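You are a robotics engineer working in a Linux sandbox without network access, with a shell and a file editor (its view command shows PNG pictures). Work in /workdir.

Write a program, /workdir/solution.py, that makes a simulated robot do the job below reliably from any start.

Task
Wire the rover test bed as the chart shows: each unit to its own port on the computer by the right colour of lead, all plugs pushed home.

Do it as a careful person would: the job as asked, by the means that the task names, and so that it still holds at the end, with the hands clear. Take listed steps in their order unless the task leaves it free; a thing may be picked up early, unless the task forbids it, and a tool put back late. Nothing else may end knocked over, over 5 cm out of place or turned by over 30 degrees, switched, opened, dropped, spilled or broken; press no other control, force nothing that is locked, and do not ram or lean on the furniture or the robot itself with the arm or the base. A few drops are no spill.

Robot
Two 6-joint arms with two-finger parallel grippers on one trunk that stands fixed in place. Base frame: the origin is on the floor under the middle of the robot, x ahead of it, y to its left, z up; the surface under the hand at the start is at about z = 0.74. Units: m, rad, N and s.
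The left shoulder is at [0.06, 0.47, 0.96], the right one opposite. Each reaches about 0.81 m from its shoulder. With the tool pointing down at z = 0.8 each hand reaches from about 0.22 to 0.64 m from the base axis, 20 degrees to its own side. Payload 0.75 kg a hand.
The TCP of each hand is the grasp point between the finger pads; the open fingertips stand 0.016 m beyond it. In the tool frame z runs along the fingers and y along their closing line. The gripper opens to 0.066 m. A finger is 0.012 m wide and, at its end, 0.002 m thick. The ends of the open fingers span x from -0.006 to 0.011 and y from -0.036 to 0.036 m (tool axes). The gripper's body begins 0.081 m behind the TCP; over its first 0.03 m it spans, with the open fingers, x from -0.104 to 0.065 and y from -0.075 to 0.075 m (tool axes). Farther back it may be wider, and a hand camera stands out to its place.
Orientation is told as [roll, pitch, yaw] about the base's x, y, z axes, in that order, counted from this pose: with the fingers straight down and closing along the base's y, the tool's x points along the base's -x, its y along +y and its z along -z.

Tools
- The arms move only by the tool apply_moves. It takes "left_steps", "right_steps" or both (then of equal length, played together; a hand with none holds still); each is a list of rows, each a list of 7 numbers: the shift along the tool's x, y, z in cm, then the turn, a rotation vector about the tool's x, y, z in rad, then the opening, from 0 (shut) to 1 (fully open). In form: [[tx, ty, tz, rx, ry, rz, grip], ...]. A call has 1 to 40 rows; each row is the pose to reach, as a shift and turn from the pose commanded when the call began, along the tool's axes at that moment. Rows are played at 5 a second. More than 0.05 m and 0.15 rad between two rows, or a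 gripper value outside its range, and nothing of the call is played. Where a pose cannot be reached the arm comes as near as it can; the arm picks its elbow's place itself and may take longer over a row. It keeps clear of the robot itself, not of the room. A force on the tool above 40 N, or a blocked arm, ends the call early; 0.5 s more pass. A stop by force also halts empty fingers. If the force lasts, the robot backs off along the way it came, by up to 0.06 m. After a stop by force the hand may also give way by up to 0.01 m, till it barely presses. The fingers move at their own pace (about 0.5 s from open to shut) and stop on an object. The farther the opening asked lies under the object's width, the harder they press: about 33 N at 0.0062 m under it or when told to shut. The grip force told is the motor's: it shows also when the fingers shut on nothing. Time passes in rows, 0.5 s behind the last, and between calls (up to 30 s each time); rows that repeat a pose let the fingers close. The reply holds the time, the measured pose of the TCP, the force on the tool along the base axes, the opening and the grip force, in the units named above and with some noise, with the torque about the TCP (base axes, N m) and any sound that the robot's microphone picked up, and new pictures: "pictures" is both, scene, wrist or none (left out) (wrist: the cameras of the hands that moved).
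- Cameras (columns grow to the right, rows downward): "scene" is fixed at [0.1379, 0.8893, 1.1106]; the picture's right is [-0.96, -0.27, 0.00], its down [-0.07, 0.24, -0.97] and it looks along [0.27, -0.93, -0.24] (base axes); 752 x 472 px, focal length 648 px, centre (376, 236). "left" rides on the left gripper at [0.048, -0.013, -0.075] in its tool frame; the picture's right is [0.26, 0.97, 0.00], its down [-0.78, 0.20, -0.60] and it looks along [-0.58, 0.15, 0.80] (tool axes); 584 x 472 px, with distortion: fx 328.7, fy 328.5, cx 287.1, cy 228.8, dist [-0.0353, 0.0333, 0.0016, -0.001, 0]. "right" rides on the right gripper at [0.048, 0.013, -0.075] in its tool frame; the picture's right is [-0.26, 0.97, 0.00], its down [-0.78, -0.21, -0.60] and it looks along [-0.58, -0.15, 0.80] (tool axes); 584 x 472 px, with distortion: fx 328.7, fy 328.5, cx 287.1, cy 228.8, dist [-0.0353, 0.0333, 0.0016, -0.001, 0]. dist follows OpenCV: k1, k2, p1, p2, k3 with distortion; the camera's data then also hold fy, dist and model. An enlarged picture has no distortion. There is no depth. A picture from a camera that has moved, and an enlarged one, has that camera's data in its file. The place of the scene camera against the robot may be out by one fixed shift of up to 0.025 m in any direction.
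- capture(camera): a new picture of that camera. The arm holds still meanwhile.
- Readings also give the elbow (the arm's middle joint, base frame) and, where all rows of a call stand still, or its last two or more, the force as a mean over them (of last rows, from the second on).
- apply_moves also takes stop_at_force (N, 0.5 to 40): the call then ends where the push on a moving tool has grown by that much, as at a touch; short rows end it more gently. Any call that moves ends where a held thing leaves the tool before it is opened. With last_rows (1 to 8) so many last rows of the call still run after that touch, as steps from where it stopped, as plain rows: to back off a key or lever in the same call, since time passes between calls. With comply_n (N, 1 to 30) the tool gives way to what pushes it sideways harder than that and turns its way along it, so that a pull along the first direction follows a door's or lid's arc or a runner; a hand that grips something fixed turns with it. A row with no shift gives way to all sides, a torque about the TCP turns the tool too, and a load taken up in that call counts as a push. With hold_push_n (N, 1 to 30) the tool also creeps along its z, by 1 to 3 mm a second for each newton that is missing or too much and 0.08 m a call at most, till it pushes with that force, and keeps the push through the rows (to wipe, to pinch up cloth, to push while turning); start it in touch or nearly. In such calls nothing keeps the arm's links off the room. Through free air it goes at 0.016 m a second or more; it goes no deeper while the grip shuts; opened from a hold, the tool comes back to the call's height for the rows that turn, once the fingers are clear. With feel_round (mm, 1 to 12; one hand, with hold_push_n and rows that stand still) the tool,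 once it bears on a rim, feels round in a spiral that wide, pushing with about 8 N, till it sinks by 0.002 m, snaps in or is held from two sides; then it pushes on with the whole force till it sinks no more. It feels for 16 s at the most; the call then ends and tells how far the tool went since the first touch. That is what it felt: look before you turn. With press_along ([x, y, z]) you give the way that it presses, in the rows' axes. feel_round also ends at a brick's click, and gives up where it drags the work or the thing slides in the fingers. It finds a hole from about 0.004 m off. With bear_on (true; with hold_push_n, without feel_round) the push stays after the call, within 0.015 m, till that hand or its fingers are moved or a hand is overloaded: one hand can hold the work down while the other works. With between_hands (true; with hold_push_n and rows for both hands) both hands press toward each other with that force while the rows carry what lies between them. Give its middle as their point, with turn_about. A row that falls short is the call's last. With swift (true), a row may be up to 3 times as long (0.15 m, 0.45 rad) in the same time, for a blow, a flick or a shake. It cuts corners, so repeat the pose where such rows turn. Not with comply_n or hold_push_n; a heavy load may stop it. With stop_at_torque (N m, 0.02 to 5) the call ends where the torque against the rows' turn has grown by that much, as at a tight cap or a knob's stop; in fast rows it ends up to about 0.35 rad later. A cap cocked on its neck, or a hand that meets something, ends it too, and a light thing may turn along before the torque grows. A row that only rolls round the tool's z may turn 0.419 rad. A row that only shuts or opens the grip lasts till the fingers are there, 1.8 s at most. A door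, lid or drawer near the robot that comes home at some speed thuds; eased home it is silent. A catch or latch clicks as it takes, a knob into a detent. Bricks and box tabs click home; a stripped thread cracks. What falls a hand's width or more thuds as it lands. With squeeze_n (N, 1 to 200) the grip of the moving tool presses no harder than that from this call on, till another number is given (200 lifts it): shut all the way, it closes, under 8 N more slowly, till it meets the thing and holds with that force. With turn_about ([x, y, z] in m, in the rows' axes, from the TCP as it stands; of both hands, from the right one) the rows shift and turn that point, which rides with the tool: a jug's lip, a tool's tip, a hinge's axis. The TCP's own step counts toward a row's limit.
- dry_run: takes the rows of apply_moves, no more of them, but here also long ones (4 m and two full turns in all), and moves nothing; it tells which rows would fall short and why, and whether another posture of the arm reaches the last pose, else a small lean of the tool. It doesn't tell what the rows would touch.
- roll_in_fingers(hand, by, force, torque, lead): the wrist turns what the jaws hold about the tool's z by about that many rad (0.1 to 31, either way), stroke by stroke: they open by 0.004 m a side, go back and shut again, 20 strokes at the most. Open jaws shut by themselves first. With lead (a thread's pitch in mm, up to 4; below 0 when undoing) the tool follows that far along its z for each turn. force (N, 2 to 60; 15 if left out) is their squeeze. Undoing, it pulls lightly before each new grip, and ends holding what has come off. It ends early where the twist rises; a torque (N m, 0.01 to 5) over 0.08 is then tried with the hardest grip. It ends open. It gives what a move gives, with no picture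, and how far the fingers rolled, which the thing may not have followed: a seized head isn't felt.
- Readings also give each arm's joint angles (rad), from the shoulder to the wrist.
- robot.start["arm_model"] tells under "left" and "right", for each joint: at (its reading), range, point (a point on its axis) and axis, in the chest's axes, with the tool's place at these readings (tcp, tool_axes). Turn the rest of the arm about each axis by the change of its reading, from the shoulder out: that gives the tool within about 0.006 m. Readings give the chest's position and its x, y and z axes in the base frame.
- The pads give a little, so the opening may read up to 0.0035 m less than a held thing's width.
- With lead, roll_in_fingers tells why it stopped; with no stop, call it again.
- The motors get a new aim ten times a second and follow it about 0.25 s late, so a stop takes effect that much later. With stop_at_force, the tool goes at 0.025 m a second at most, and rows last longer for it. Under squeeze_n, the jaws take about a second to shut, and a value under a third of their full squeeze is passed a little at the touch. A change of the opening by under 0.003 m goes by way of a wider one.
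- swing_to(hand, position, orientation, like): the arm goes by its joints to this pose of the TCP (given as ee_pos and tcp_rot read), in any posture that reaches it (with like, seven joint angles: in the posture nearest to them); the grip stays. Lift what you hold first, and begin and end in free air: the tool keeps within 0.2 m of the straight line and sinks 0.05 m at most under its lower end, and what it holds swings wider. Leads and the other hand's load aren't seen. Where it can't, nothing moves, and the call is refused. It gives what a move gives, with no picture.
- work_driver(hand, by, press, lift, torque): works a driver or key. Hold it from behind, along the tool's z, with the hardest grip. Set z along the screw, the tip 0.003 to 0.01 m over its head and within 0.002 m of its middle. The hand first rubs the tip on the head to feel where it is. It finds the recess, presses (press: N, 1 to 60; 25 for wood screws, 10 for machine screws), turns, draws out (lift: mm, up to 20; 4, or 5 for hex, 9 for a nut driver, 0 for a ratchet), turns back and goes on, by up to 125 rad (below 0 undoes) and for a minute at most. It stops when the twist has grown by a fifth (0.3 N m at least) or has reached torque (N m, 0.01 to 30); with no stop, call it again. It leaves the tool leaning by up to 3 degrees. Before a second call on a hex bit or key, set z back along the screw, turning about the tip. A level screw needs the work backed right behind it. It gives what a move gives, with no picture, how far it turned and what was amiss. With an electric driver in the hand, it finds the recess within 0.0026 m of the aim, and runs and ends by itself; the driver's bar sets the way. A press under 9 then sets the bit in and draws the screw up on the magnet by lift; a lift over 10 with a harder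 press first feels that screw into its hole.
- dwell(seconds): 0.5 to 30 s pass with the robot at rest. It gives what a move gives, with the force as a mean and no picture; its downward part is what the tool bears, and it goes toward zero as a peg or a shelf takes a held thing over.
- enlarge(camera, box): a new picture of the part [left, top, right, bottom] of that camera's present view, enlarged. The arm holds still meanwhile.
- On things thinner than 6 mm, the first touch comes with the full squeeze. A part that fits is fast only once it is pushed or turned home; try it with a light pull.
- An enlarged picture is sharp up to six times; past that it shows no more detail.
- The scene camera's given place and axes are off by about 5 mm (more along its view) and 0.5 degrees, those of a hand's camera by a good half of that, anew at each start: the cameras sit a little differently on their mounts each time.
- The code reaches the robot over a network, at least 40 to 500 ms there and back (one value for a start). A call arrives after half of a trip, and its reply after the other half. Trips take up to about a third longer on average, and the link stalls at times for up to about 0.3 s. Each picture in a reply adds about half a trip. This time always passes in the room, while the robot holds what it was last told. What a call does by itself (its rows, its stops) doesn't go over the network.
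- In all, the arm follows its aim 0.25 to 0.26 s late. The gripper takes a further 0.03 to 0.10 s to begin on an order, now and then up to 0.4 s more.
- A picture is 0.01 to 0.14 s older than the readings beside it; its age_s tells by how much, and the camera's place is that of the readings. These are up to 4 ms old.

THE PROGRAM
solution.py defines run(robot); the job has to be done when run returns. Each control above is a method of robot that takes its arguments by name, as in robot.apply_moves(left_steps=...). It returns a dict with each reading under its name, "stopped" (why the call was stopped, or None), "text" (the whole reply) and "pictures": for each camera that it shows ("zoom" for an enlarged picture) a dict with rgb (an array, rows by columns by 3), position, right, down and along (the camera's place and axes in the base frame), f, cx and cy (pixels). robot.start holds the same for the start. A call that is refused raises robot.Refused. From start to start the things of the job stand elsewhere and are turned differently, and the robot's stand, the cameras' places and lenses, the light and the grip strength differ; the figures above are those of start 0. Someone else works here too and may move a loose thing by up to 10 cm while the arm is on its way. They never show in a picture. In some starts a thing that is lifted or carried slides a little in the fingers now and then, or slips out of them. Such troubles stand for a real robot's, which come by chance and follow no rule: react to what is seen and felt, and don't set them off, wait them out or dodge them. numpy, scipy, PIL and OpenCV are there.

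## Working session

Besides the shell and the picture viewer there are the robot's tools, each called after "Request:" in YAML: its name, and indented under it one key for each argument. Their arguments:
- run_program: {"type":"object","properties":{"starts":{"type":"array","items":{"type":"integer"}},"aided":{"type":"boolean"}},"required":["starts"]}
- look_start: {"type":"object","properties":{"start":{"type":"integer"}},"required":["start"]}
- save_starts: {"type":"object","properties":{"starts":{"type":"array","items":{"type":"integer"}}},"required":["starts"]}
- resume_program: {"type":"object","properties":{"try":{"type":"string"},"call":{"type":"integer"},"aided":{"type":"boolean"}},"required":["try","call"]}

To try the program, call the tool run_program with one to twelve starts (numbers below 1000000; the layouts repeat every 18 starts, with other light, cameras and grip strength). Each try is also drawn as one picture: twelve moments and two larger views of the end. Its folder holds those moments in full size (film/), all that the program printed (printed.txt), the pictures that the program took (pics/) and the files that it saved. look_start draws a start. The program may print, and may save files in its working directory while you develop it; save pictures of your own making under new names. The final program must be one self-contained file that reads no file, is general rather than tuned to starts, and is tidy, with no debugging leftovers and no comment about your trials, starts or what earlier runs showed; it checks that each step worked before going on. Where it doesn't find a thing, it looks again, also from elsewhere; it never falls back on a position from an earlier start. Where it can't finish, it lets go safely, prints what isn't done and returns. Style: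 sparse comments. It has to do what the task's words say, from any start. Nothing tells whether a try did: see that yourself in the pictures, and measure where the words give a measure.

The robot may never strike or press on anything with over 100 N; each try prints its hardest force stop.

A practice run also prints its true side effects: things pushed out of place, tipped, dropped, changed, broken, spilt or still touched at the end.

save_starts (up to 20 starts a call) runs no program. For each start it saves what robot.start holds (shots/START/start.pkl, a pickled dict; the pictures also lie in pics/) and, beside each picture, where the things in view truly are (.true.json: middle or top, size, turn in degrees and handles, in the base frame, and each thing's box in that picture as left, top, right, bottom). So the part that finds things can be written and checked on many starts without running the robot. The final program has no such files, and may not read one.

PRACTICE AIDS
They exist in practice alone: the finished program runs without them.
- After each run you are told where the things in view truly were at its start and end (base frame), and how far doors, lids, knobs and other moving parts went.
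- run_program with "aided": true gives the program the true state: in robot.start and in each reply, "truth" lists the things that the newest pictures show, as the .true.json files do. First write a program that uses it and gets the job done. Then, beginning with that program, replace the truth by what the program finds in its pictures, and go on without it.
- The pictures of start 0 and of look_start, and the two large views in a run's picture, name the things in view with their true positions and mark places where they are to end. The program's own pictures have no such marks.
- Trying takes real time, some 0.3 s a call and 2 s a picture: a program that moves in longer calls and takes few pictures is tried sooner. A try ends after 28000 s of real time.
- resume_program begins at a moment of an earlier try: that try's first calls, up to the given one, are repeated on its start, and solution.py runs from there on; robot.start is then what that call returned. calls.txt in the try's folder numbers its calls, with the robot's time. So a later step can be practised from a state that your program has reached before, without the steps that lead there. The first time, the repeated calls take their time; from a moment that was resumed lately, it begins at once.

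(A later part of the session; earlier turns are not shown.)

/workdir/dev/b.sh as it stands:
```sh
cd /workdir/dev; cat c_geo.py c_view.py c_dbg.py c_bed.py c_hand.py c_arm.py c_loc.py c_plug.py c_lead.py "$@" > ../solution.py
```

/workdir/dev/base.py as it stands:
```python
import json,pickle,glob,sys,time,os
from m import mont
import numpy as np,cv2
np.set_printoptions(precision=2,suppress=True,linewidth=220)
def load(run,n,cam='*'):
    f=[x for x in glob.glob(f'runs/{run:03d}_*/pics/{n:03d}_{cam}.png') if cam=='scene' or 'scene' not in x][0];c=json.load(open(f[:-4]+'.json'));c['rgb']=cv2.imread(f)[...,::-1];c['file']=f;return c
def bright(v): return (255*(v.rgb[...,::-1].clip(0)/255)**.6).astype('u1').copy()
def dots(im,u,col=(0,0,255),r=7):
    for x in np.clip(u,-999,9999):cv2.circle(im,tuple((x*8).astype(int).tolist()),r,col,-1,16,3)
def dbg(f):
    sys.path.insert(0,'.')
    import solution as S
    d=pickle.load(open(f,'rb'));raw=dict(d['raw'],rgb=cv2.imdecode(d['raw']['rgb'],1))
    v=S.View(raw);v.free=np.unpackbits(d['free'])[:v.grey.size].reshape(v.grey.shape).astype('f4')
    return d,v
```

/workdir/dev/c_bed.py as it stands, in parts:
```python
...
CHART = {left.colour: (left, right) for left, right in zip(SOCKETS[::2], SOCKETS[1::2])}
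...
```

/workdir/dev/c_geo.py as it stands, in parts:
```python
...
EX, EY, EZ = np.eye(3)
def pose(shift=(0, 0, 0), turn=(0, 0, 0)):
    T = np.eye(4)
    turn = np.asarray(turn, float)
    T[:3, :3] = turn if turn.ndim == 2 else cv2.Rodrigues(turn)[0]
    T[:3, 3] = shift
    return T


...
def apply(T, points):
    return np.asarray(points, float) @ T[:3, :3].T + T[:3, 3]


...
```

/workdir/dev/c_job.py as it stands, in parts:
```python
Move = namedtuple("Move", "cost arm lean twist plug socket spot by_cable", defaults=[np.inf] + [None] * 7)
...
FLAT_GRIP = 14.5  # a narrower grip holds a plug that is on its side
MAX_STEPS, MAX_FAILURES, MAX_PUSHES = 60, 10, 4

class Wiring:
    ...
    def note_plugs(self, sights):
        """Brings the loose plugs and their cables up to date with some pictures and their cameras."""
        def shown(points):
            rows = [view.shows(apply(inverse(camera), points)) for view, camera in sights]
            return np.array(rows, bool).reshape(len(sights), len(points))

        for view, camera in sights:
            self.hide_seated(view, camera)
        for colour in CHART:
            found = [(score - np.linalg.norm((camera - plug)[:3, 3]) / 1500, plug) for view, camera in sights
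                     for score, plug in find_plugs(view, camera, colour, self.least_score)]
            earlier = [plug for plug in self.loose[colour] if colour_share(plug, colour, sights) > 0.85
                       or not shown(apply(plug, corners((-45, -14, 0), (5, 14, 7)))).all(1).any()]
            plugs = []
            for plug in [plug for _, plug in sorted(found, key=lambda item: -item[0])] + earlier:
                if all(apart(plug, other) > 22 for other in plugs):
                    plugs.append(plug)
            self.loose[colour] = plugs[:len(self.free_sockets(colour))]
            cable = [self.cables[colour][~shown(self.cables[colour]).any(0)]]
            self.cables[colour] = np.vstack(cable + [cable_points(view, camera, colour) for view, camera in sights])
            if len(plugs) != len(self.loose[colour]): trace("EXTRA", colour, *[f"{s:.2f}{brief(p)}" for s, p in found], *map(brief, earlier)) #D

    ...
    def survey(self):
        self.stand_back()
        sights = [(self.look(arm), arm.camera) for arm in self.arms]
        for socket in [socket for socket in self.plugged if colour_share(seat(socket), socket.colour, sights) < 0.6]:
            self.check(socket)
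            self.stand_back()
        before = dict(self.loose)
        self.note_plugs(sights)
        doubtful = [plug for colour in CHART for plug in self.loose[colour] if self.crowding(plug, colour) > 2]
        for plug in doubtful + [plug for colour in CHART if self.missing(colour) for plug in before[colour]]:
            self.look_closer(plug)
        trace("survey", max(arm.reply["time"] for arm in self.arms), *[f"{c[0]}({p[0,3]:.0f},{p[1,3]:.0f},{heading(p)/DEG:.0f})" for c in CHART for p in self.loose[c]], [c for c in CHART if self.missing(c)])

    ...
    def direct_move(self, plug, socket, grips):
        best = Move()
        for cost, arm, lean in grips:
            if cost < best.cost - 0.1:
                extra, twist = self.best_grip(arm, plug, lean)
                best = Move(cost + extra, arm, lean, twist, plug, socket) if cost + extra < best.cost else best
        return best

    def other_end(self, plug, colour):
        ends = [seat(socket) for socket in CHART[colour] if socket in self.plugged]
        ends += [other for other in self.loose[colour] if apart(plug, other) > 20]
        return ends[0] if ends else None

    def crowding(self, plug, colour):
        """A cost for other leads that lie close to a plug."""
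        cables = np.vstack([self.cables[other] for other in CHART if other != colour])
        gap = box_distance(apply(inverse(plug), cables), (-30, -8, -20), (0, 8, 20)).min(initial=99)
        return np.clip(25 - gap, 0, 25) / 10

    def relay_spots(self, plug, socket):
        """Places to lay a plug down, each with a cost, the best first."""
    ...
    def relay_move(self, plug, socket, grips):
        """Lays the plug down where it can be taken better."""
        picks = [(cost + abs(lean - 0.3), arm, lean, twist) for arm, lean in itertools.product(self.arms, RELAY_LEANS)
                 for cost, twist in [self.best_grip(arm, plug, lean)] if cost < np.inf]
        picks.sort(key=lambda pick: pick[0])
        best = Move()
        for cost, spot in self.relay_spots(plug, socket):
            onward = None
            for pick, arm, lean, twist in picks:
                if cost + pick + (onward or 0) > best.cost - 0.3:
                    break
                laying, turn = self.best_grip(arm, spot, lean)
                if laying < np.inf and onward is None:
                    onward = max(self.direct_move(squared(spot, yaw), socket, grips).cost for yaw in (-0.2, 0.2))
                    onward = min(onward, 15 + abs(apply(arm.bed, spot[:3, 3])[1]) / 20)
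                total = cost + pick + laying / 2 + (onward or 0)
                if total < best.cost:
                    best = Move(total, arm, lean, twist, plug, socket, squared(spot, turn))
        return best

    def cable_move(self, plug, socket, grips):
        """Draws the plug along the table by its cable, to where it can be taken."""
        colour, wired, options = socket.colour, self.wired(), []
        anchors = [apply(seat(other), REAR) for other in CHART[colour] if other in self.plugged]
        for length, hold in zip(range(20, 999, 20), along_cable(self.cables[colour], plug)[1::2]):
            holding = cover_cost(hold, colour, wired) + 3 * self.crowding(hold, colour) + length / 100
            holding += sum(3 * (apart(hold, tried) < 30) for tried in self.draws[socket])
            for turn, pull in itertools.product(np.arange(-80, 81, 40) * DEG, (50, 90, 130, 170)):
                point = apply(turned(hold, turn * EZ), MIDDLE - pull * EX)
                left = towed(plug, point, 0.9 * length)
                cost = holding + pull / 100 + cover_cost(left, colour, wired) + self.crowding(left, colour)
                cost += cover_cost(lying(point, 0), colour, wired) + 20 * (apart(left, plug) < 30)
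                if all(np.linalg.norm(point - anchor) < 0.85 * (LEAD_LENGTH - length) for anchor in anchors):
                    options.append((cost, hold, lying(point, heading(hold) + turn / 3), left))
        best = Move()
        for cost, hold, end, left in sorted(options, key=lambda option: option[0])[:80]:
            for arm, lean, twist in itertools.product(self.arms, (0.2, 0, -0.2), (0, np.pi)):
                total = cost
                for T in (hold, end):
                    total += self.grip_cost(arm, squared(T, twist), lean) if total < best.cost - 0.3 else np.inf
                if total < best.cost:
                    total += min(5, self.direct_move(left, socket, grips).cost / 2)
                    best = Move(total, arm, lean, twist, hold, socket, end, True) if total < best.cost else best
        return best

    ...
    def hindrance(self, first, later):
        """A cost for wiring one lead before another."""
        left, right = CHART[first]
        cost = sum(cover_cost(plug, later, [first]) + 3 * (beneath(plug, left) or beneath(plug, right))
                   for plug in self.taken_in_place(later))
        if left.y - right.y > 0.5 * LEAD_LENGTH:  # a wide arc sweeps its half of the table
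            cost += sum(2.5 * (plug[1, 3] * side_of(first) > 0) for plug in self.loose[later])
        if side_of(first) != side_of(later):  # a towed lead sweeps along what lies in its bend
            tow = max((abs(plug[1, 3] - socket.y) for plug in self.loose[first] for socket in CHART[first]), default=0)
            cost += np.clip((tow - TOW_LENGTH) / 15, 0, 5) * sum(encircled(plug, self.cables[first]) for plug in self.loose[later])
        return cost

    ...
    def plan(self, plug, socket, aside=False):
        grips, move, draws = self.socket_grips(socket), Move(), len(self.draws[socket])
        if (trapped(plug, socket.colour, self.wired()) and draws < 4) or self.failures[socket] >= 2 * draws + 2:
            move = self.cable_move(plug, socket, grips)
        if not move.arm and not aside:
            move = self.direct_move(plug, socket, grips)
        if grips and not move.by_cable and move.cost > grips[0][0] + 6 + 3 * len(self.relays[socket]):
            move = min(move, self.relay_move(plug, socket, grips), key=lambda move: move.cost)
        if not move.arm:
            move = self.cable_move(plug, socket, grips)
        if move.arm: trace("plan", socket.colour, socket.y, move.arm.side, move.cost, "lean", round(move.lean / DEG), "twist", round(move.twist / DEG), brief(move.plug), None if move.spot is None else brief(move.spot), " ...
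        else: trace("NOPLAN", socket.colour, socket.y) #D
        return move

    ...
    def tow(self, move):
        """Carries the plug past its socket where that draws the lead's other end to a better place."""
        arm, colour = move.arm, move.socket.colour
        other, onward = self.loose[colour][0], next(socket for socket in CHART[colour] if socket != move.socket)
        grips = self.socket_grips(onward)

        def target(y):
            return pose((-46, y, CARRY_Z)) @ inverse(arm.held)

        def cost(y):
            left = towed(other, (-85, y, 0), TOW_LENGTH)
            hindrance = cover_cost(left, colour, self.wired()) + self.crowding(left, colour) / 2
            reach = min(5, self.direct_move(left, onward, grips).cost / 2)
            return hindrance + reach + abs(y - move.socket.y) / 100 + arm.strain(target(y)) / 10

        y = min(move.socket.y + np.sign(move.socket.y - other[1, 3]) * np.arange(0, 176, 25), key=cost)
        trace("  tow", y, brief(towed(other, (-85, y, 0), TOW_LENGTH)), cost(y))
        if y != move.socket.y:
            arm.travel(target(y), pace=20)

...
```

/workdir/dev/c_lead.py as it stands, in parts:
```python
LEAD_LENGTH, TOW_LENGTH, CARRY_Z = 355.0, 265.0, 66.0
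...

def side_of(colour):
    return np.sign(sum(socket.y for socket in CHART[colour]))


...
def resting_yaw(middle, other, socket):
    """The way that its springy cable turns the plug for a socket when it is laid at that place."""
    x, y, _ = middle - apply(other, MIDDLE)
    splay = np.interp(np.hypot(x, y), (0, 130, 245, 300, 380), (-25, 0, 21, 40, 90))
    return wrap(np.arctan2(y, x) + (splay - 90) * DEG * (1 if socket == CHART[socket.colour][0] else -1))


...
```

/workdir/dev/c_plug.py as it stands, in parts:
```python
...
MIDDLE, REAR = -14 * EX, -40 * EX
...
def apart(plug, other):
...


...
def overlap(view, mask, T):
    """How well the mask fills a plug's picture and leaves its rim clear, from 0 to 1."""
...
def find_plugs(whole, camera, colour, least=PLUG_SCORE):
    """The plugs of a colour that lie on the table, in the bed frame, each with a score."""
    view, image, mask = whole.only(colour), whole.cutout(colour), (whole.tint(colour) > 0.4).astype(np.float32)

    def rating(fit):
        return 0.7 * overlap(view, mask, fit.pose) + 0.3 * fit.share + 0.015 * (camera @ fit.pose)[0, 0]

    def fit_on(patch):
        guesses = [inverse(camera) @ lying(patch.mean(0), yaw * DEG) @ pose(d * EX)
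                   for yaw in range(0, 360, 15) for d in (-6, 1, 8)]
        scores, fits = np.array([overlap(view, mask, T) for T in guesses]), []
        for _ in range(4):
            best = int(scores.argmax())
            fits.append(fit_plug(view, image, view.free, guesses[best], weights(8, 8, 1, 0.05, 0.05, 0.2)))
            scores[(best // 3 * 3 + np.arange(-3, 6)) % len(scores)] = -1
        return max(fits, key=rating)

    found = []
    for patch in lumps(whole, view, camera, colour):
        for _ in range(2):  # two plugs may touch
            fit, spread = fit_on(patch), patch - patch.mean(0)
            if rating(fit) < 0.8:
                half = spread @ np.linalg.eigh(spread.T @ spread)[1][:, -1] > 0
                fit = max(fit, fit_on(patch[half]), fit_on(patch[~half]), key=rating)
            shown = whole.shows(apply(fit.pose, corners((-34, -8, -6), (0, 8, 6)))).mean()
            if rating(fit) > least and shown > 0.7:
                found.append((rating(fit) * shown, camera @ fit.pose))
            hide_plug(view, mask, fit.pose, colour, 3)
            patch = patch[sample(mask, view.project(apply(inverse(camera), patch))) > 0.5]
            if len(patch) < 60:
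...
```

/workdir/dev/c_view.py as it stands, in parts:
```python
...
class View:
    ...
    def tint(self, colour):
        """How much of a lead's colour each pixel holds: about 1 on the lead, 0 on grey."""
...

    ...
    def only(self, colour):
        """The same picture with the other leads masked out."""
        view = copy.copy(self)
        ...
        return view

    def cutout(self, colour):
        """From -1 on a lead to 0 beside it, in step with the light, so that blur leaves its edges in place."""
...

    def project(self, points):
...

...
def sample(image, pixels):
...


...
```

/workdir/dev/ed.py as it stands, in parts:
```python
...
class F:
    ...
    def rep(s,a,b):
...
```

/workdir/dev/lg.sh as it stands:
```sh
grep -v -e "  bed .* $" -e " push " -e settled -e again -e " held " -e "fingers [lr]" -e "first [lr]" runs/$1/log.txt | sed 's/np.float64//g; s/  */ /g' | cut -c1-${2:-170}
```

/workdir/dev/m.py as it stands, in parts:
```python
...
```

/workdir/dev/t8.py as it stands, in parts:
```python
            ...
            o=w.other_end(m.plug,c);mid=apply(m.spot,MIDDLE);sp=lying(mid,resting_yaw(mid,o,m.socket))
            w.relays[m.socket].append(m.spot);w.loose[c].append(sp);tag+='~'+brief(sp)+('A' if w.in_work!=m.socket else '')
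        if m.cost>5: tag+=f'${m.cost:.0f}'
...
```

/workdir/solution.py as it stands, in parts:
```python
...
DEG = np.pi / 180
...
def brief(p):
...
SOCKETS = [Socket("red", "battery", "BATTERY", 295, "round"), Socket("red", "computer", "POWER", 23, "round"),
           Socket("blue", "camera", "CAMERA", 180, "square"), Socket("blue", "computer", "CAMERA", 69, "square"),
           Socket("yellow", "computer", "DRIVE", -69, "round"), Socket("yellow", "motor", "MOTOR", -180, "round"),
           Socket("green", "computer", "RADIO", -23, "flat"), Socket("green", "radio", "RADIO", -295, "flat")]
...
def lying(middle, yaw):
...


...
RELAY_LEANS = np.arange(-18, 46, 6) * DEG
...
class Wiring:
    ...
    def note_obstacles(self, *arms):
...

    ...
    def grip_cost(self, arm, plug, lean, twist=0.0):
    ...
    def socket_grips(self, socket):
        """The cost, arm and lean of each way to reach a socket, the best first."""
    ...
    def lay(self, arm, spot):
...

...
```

View /workdir/view/m.png

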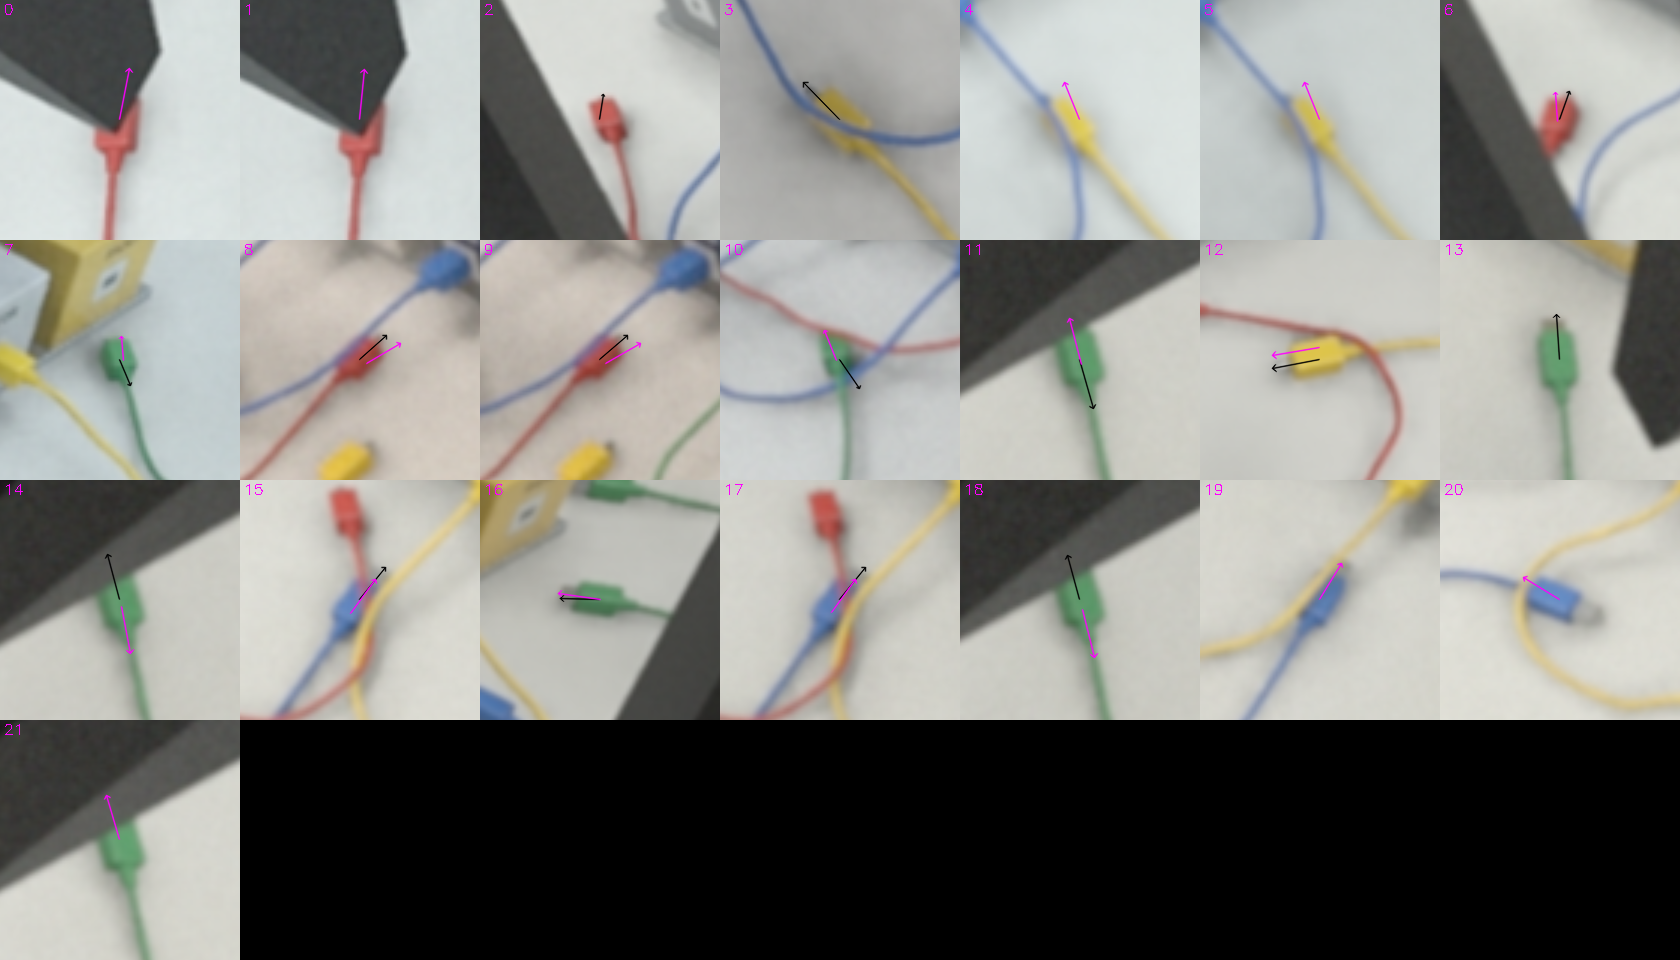

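```bash
cd /workdir; cat > dev/an19.py <<'E'
from base import *
sys.path.insert(0,'.')
import solution as S
from solution import *
LAY=pickle.load(open('dev/lay.pkl','rb'))
for s in map(int,sys.argv[1:]):
    class R: Refused=KeyError;start=pickle.load(open(f'shots/{s}/start.pkl','rb'))
    w=Wiring(R)
    for a in w.arms:a.bed=LAY[s][0]
    w.note_obstacles(*w.arms);L,Rr=w.arms
    print(s,{c:[brief(p) for p in v] for c,v in LAY[s][1].items()})
    for k in SOCKETS[4:]: print(k.y,[(a.side[0],round(l/DEG),round(float(c),1)) for c,a,l in w.socket_grips(k)])
    G=w.socket_grips(SOCKETS[5])
    for y in range(-240,-30,30):
        row=[]
        for x in(-75,-130,-200):
            hl=[h for h in range(-130,91,10) if any(w.grip_cost(L,lying((x,y,7),h*DEG),l)<9 for l in RELAY_LEANS)]
            hr=[h for h in range(-130,91,10) if any(w.grip_cost(a,lying((x,y,7),h*DEG),l)<9 for c,a,l in G)]
            row.append(f"x{x}: L{hl[:1]+hl[-1:]} R{hr[:1]+hr[-1:]}".ljust(36))
        print(y,*row)
E
python3 dev/an19.py 15 3; sh dev/lg.sh 018_start15 150 | grep -e survey -e plan | head -8
```

```text
15 {'red': ['(-19,394,2)', '(-15,264,2)'], 'blue': ['(-115,-47,-16)', '(-150,-171,-15)'], 'green': ['(-173,-101,9)', '(-151,-230,9)'], 'yellow': ['(-56,196,-29)', '(-119,82,-29)']}
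-69 [('l', 33, 0.0), ('l', 30, 0.0), ('l', 36, 0.1), ('l', 27, 0.1), ('l', 39, 0.2), ('l', 24, 0.2), ('l', 42, 0.3), ('l', 45, 0.6)]
-180 [('r', 33, 0.0), ('r', 30, 0.0), ('r', 36, 0.1), ('r', 27, 0.1), ('r', 39, 0.2), ('r', 24, 0.2), ('r', 42, 0.3), ('r', 45, 0.6)]
-23 [('l', 33, 0.0), ('l', 30, 0.0), ('l', 36, 0.1), ('l', 27, 0.1), ('l', 39, 0.2), ('l', 24, 0.2), ('l', 42, 0.3), ('l', 45, 0.6)]
-295 [('r', 33, 0.0), ('r', 30, 0.0), ('r', 36, 0.1), ('r', 27, 0.1), ('r', 39, 0.2), ('r', 24, 0.2), ('r', 42, 0.3), ('r', 45, 0.6)]
-240 x-75: L[-70, -40] R[-70, 80]         x-130: L[-90, -20] R[-100, 90]       x-200: L[-120, -10] R[-100, 90]     
-210 x-75: L[-80, -20] R[-60, 80]         x-130: L[-110, -10] R[-80, 90]       x-200: L[-130, 90] R[-100, 90]      
-180 x-75: L[-80, -10] R[-40, 80]         x-130: L[-120, 90] R[-60, 90]        x-200: L[-130, 90] R[-90, 90]       
-150 x-75: L[-90, 0] R[-20, 90]           x-130: L[-130, 90] R[-40, 90]        x-200: L[-130, 90] R[-60, 90]       
-120 x-75: L[-110, 90] R[-10, 80]         x-130: L[-130, 90] R[-30, 90]        x-200: L[-130, 90] R[-40, 90]       
-90 x-75: L[-130, 90] R[0, 80]           x-130: L[-130, 90] R[-10, 90]        x-200: L[-130, 90] R[-30, 90]       
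-60 x-75: L[-130, 90] R[10, 80]          x-130: L[-130, 90] R[0, 90]          x-200: L[-130, 90] R[-10, 90]       
3 {'red': ['(-181,341,26)', '(-158,238,33)'], 'blue': ['(-68,-42,3)', '(-61,-172,3)'], 'green': ['(-162,-99,-12)', '(-188,-226,-11)'], 'yellow': ['(-62,165,-2)', '(-89,41,-6)']}
-69 [('l', 33, 0.0), ('l', 30, 0.0), ('l', 36, 0.1), ('l', 27, 0.1), ('l', 39, 0.2), ('l', 24, 0.2), ('l', 42, 0.3), ('l', 45, 0.6)]
-180 [('r', 33, 0.0), ('r', 30, 0.0), ('r', 36, 0.1), ('r', 27, 0.1), ('r', 39, 0.2), ('r', 24, 0.2), ('r', 42, 0.3), ('r', 45, 0.6)]
-23 [('l', 33, 0.0), ('l', 30, 0.0), ('l', 36, 0.1), ('l', 27, 0.1), ('l', 39, 0.2), ('l', 24, 0.2), ('l', 42, 0.3), ('l', 45, 0.6)]
-295 [('r', 33, 0.0), ('r', 30, 0.0), ('r', 36, 0.1), ('r', 27, 0.1), ('r', 39, 0.2), ('r', 24, 0.2), ('r', 42, 0.3), ('r', 45, 0.6)]
-240 x-75: L[-80, -30] R[-70, 80]         x-130: L[-100, -20] R[-90, 90]       x-200: L[-120, 90] R[-100, 90]      
-210 x-75: L[-80, -20] R[-50, 80]         x-130: L[-110, -10] R[-70, 90]       x-200: L[-130, 90] R[-100, 90]      
-180 x-75: L[-80, 0] R[-40, 80]           x-130: L[-120, 90] R[-50, 90]        x-200: L[-130, 90] R[-80, 90]       
-150 x-75: L[-100, 10] R[-20, 90]         x-130: L[-130, 90] R[-40, 90]        x-200: L[-130, 90] R[-60, 90]       
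-120 x-75: L[-120, 90] R[-10, 80]         x-130: L[-130, 90] R[-20, 90]        x-200: L[-130, 90] R[-40, 90]       
-90 x-75: L[-130, 90] R[0, 80]           x-130: L[-130, 90] R[-10, 90]        x-200: L[-130, 90] R[-20, 90]       
-60 x-75: L[-130, 90] R[20, 80]          x-130: L[-130, 90] R[10, 90]         x-200: L[-130, 90] R[0, 90]         
 survey 41.50 r(-19,391,2) r(-15,260,-1) b(-151,-173,-17) b(-117,-51,-21) y(-118,80,-29) y(-54,196,-25) g(-172,-104,8) g(-151,-229,14) []
 plan yellow -180 left 18.75 lean 12 twist 0 (-118,80,-29) (-64,-99,-39) 
 survey 77.10 r(-19,393,3) r(-15,260,-4) b(-114,-49,-16) b(-150,-171,-19) y(-59,-99,-38) y(-52,199,32) g(-170,-106,11) g(-150,-228,15) []
 plan yellow -180 right 3.93 lean 39 twist 40 (-59,-99,-38) None 
 survey 120.10 r(-17,393,6) r(-15,260,-3) b(-114,-50,-16) b(-149,-175,-17) y(-79,100,47) y(-78,-187,-27) g(-169,-106,10) g(-147,-236,12) []
 plan yellow -180 right 0.00 lean 33 twist 0 (-78,-187,-27) None 
 survey 173.10 r(-18,391,1) r(-14,260,-5) b(-151,-174,-20) b(-116,-52,-21) y(-84,96,59) g(-150,-229,14) g(-172,-104,8) []
 plan yellow -69 left 0.00 lean 33 twist 0 (-84,96,59) None 
```

```bash
cd /workdir/dev; cat > /tmp/e.py <<'E'
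from ed import F
with F('c_job.py') as f:
    f.rep("np.clip((tow - TOW_LENGTH) / 15, 0, 5)","np.clip((tow - TOW_LENGTH) / 20, 0, 3)")
    f.rep('''        best = Move()
        for cost, spot in self.relay_spots(plug, socket):''','''        best, detour = Move(), DETOUR if len(self.loose[socket.colour]) == 2 else 2 * DETOUR
        for cost, spot in self.relay_spots(plug, socket):''')
    f.rep("min(onward, 15 + abs","min(onward, detour + abs")
    f.rep("MAX_STEPS, MAX_FAILURES","DETOUR = 8.0  # the cost of having to lay a plug down once more\nMAX_STEPS, MAX_FAILURES")
    f.rep('''        if not move.arm:
            move = self.cable_move(plug, socket, grips)
''','''            if move.cost > DETOUR and not aside:
                move = self.easing_move(plug, socket) or move
        if not move.arm:
            move = self.cable_move(plug, socket, grips)
''')
    f.rep('''    def cable_move(''','''    def easing_move(self, plug, socket):
        """Brings the other end of a spread lead nearer, so that the cable turns this plug less; None if it cannot."""
        other, onward = self.other_end(plug, socket.colour), mate(socket)
        if len(self.loose[socket.colour]) < 2 or apart(plug, other) < 200 or len(self.relays[onward]) > 1:
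            return None
        move = self.relay_move(other, onward, self.socket_grips(onward))
        return move if move.arm else None

    def cable_move(''')
    f.rep("other, onward = self.loose[colour][0], next(socket for socket in CHART[colour] if socket != move.socket)","other, onward = self.loose[colour][0], mate(move.socket)")
    f.rep("for plug in self.loose[colour] if self.crowding(plug, colour) > 2]","for plug in self.loose[colour]\n                    if self.crowding(plug, colour) > 2 or plug[0, 0] < 0]")
with F('c_lead.py') as f:
    f.rep('''def side_of(''','''def mate(socket):
    return next(other for other in CHART[socket.colour] if other != socket)


def side_of(''')
with F('c_plug.py') as f:
    f.rep('''    view, image, mask = whole.only(colour), whole.cutout(colour), (whole.tint(colour) > 0.4).astype(np.float32)

    def rating(fit):
        return 0.7 * overlap(view, mask, fit.pose) + 0.3 * fit.share + 0.015 * (camera @ fit.pose)[0, 0]
''','''    view, image, tint = whole.only(colour), whole.cutout(colour), whole.tint(colour)
    mask, cable = (tint > 0.4).astype(np.float32), np.where(view.free, tint > 0.3, np.float32(0.4))
    tails = np.array([apply(pose(REAR - 3 * EZ, yaw * DEG * EZ), np.outer(range(-36, -9, 3), EX)) for yaw in range(-24, 25, 4)])

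    def rating(fit):
        trailing = sample(cable, view.project(apply(fit.pose, tails))).mean(1).max()
        return 0.62 * overlap(view, mask, fit.pose) + 0.26 * fit.share + 0.12 * trailing + 0.015 * (camera @ fit.pose)[0, 0]
''')
    f.rep("if rating(fit) < 0.8:","if rating(fit) < 0.82:")
with F('t8.py') as f:
    f.rep("w.relays[m.socket].append(m.spot);","w.loose[c]=[lying(apply(p,MIDDLE),resting_yaw(apply(p,MIDDLE),sp,mate(m.socket))) for p in w.loose[c]];w.relays[m.socket].append(m.spot);")
E
PYTHONPATH=. python3 /tmp/e.py; sh b.sh c_job.py; cd ..; python3 dev/t8.py 3 7 11 13 15 16 & python3 dev/t9.py 018_start2 018_start1{0,4,6,7} | sed 's/018_start//;s/.png//' | cut -c1-100; wait
```

```text
3 [539. 136.] 3s L:b-42>180 L:b-120>69 L:g-99>-23 R:g-237>-295 L:y41[cov1]~(-64,-128,-35)$11 R:y-128t30[cov1]>-180tow-280 L:y19>-69 L:r238>23 L:r306>295
7 [539.  77.] 2s L:g-102>-23 R:g-238>-295 L:y78~(-158,-102,-61)$7 R:y-102t20[cov1]>-180 L:y122>-69 L:b-6>180tow305 L:b8>69 L:r272>23 L:r322>295
11 [542. 129.] 2s L:b-111>180 L:b-119>69 R:y-53t30>-180tow-280$5 L:y13>-69 L:r236>23 L:r321>295 R:g-244~(-62,-115,22) L:g-115t-20[cov1]>-23 R:g-324>-295
13 [537.  86.] 3s L:b-39>180 L:b-110>69 R:g-333>-295 R:g-203~(-64,-52,35) L:g-52t-20>-23 L:y48[cov1]~(-154,-69,-37) R:y-69t20>-180tow-280 L:y18>-69 L:r235>23 L:r323>295
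15 [537. 127.] 5s L:g-101>-23 R:g-244>-295 L:y82~(-64,-99,-39)$13 L:y211~(-61,61,4)A R:y-91t20[cov1]>-180 L:y68>-69 L:b-47[cov2]>180tow255 L:b-39>69 L:r264>23 L:r321>295
16 [539.   1.] 1s L:b-72t-20>180 L:b-121>69 R:y-92>-180tow-255 R:y35>-69 L:r210>295tow320 L:r55[cov1]>23 R:g-264>-23 R:g-324>-295
0 16/030_right red O0.59(-179,78,-108)
1 16/070_left yellow O0.60(-148,-76,-63)
2 16/071_right red O0.57(-171,106,104)
3 16/156_left yellow N0.86(-118,43,26) N0.72(-102,55,-19) O0.64(-143,31,-153)
4 16/157_right yellow N0.73(-121,46,33) N0.61(-103,55,-19) O0.67(-106,65,50)
5 16/191_left yellow N0.86(-115,77,24) N0.75(-87,89,-5) O0.69(-103,95,43)
6 16/227_left yellow N0.85(-87,88,-7) N0.80(-116,77,19) O0.70(-103,95,41)
7 16/260_left yellow N0.84(-116,77,22) N0.75(-87,88,-6) O0.70(-102,96,39)
8 16/261_right yellow N0.80(-116,76,16) O0.71(-101,93,23)
9 16/273_left yellow N0.88(-88,88,-7) N0.86(-115,75,15)
10 16/279_left yellow N0.88(-87,88,-7) N0.88(-115,74,15)
11 10/070_left red O0.42(-68,341,-36)
12 10/109_left red O0.40(-64,343,-30)
13 10/289_right red N0.58(-84,309,47)
14 14/112_right red O0.56(-95,268,60)
15 14/177_right red N0.74(-93,267,35) O0.67(-97,270,51)
16 22/113_right red N0.72(-68,90,9) O0.55(-67,82,-8)
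17 22/146_right red N0.67(-67,90,8) O0.46(-88,223,15) O0.51(-67,82,-9)
18 22/224_right yellow N0.62(-145,78,88)
19 27/069_left yellow N0.86(-102,101,62) O0.63(-96,96,65)
20 27/069_left green N0.65(-54,-301,45) O0.61(-52,-303,30)
21 27/070_right green N0.77(-52,-303,32)
22 27/115_right green N0.55(22,-408,35) O0.51(-5,-425,-150)
23 27/134_right blue N0.71(-92,-43,9) O0.60(-102,-45,10)
24 27/152_left green N0.68(-55,-299,52) O0.64(-53,-302,37)
25 27/153_right blue N0.69(-91,-43,8) O0.60(-101,-44,10)
26 27/153_right green N0.56(22,-409,34) O0.50(-5,-428,-146)
27 27/268_right blue O0.65(-77,-172,9)
28 27/307_right blue N0.58(-116,-51,-76) O0.55(-116,-31,91)
29 27/307_right green O0.49(24,-408,36)
390 [54.6 63.5 71.7 82.8 89.7] 121.24006986618042 67.24066662788391
```

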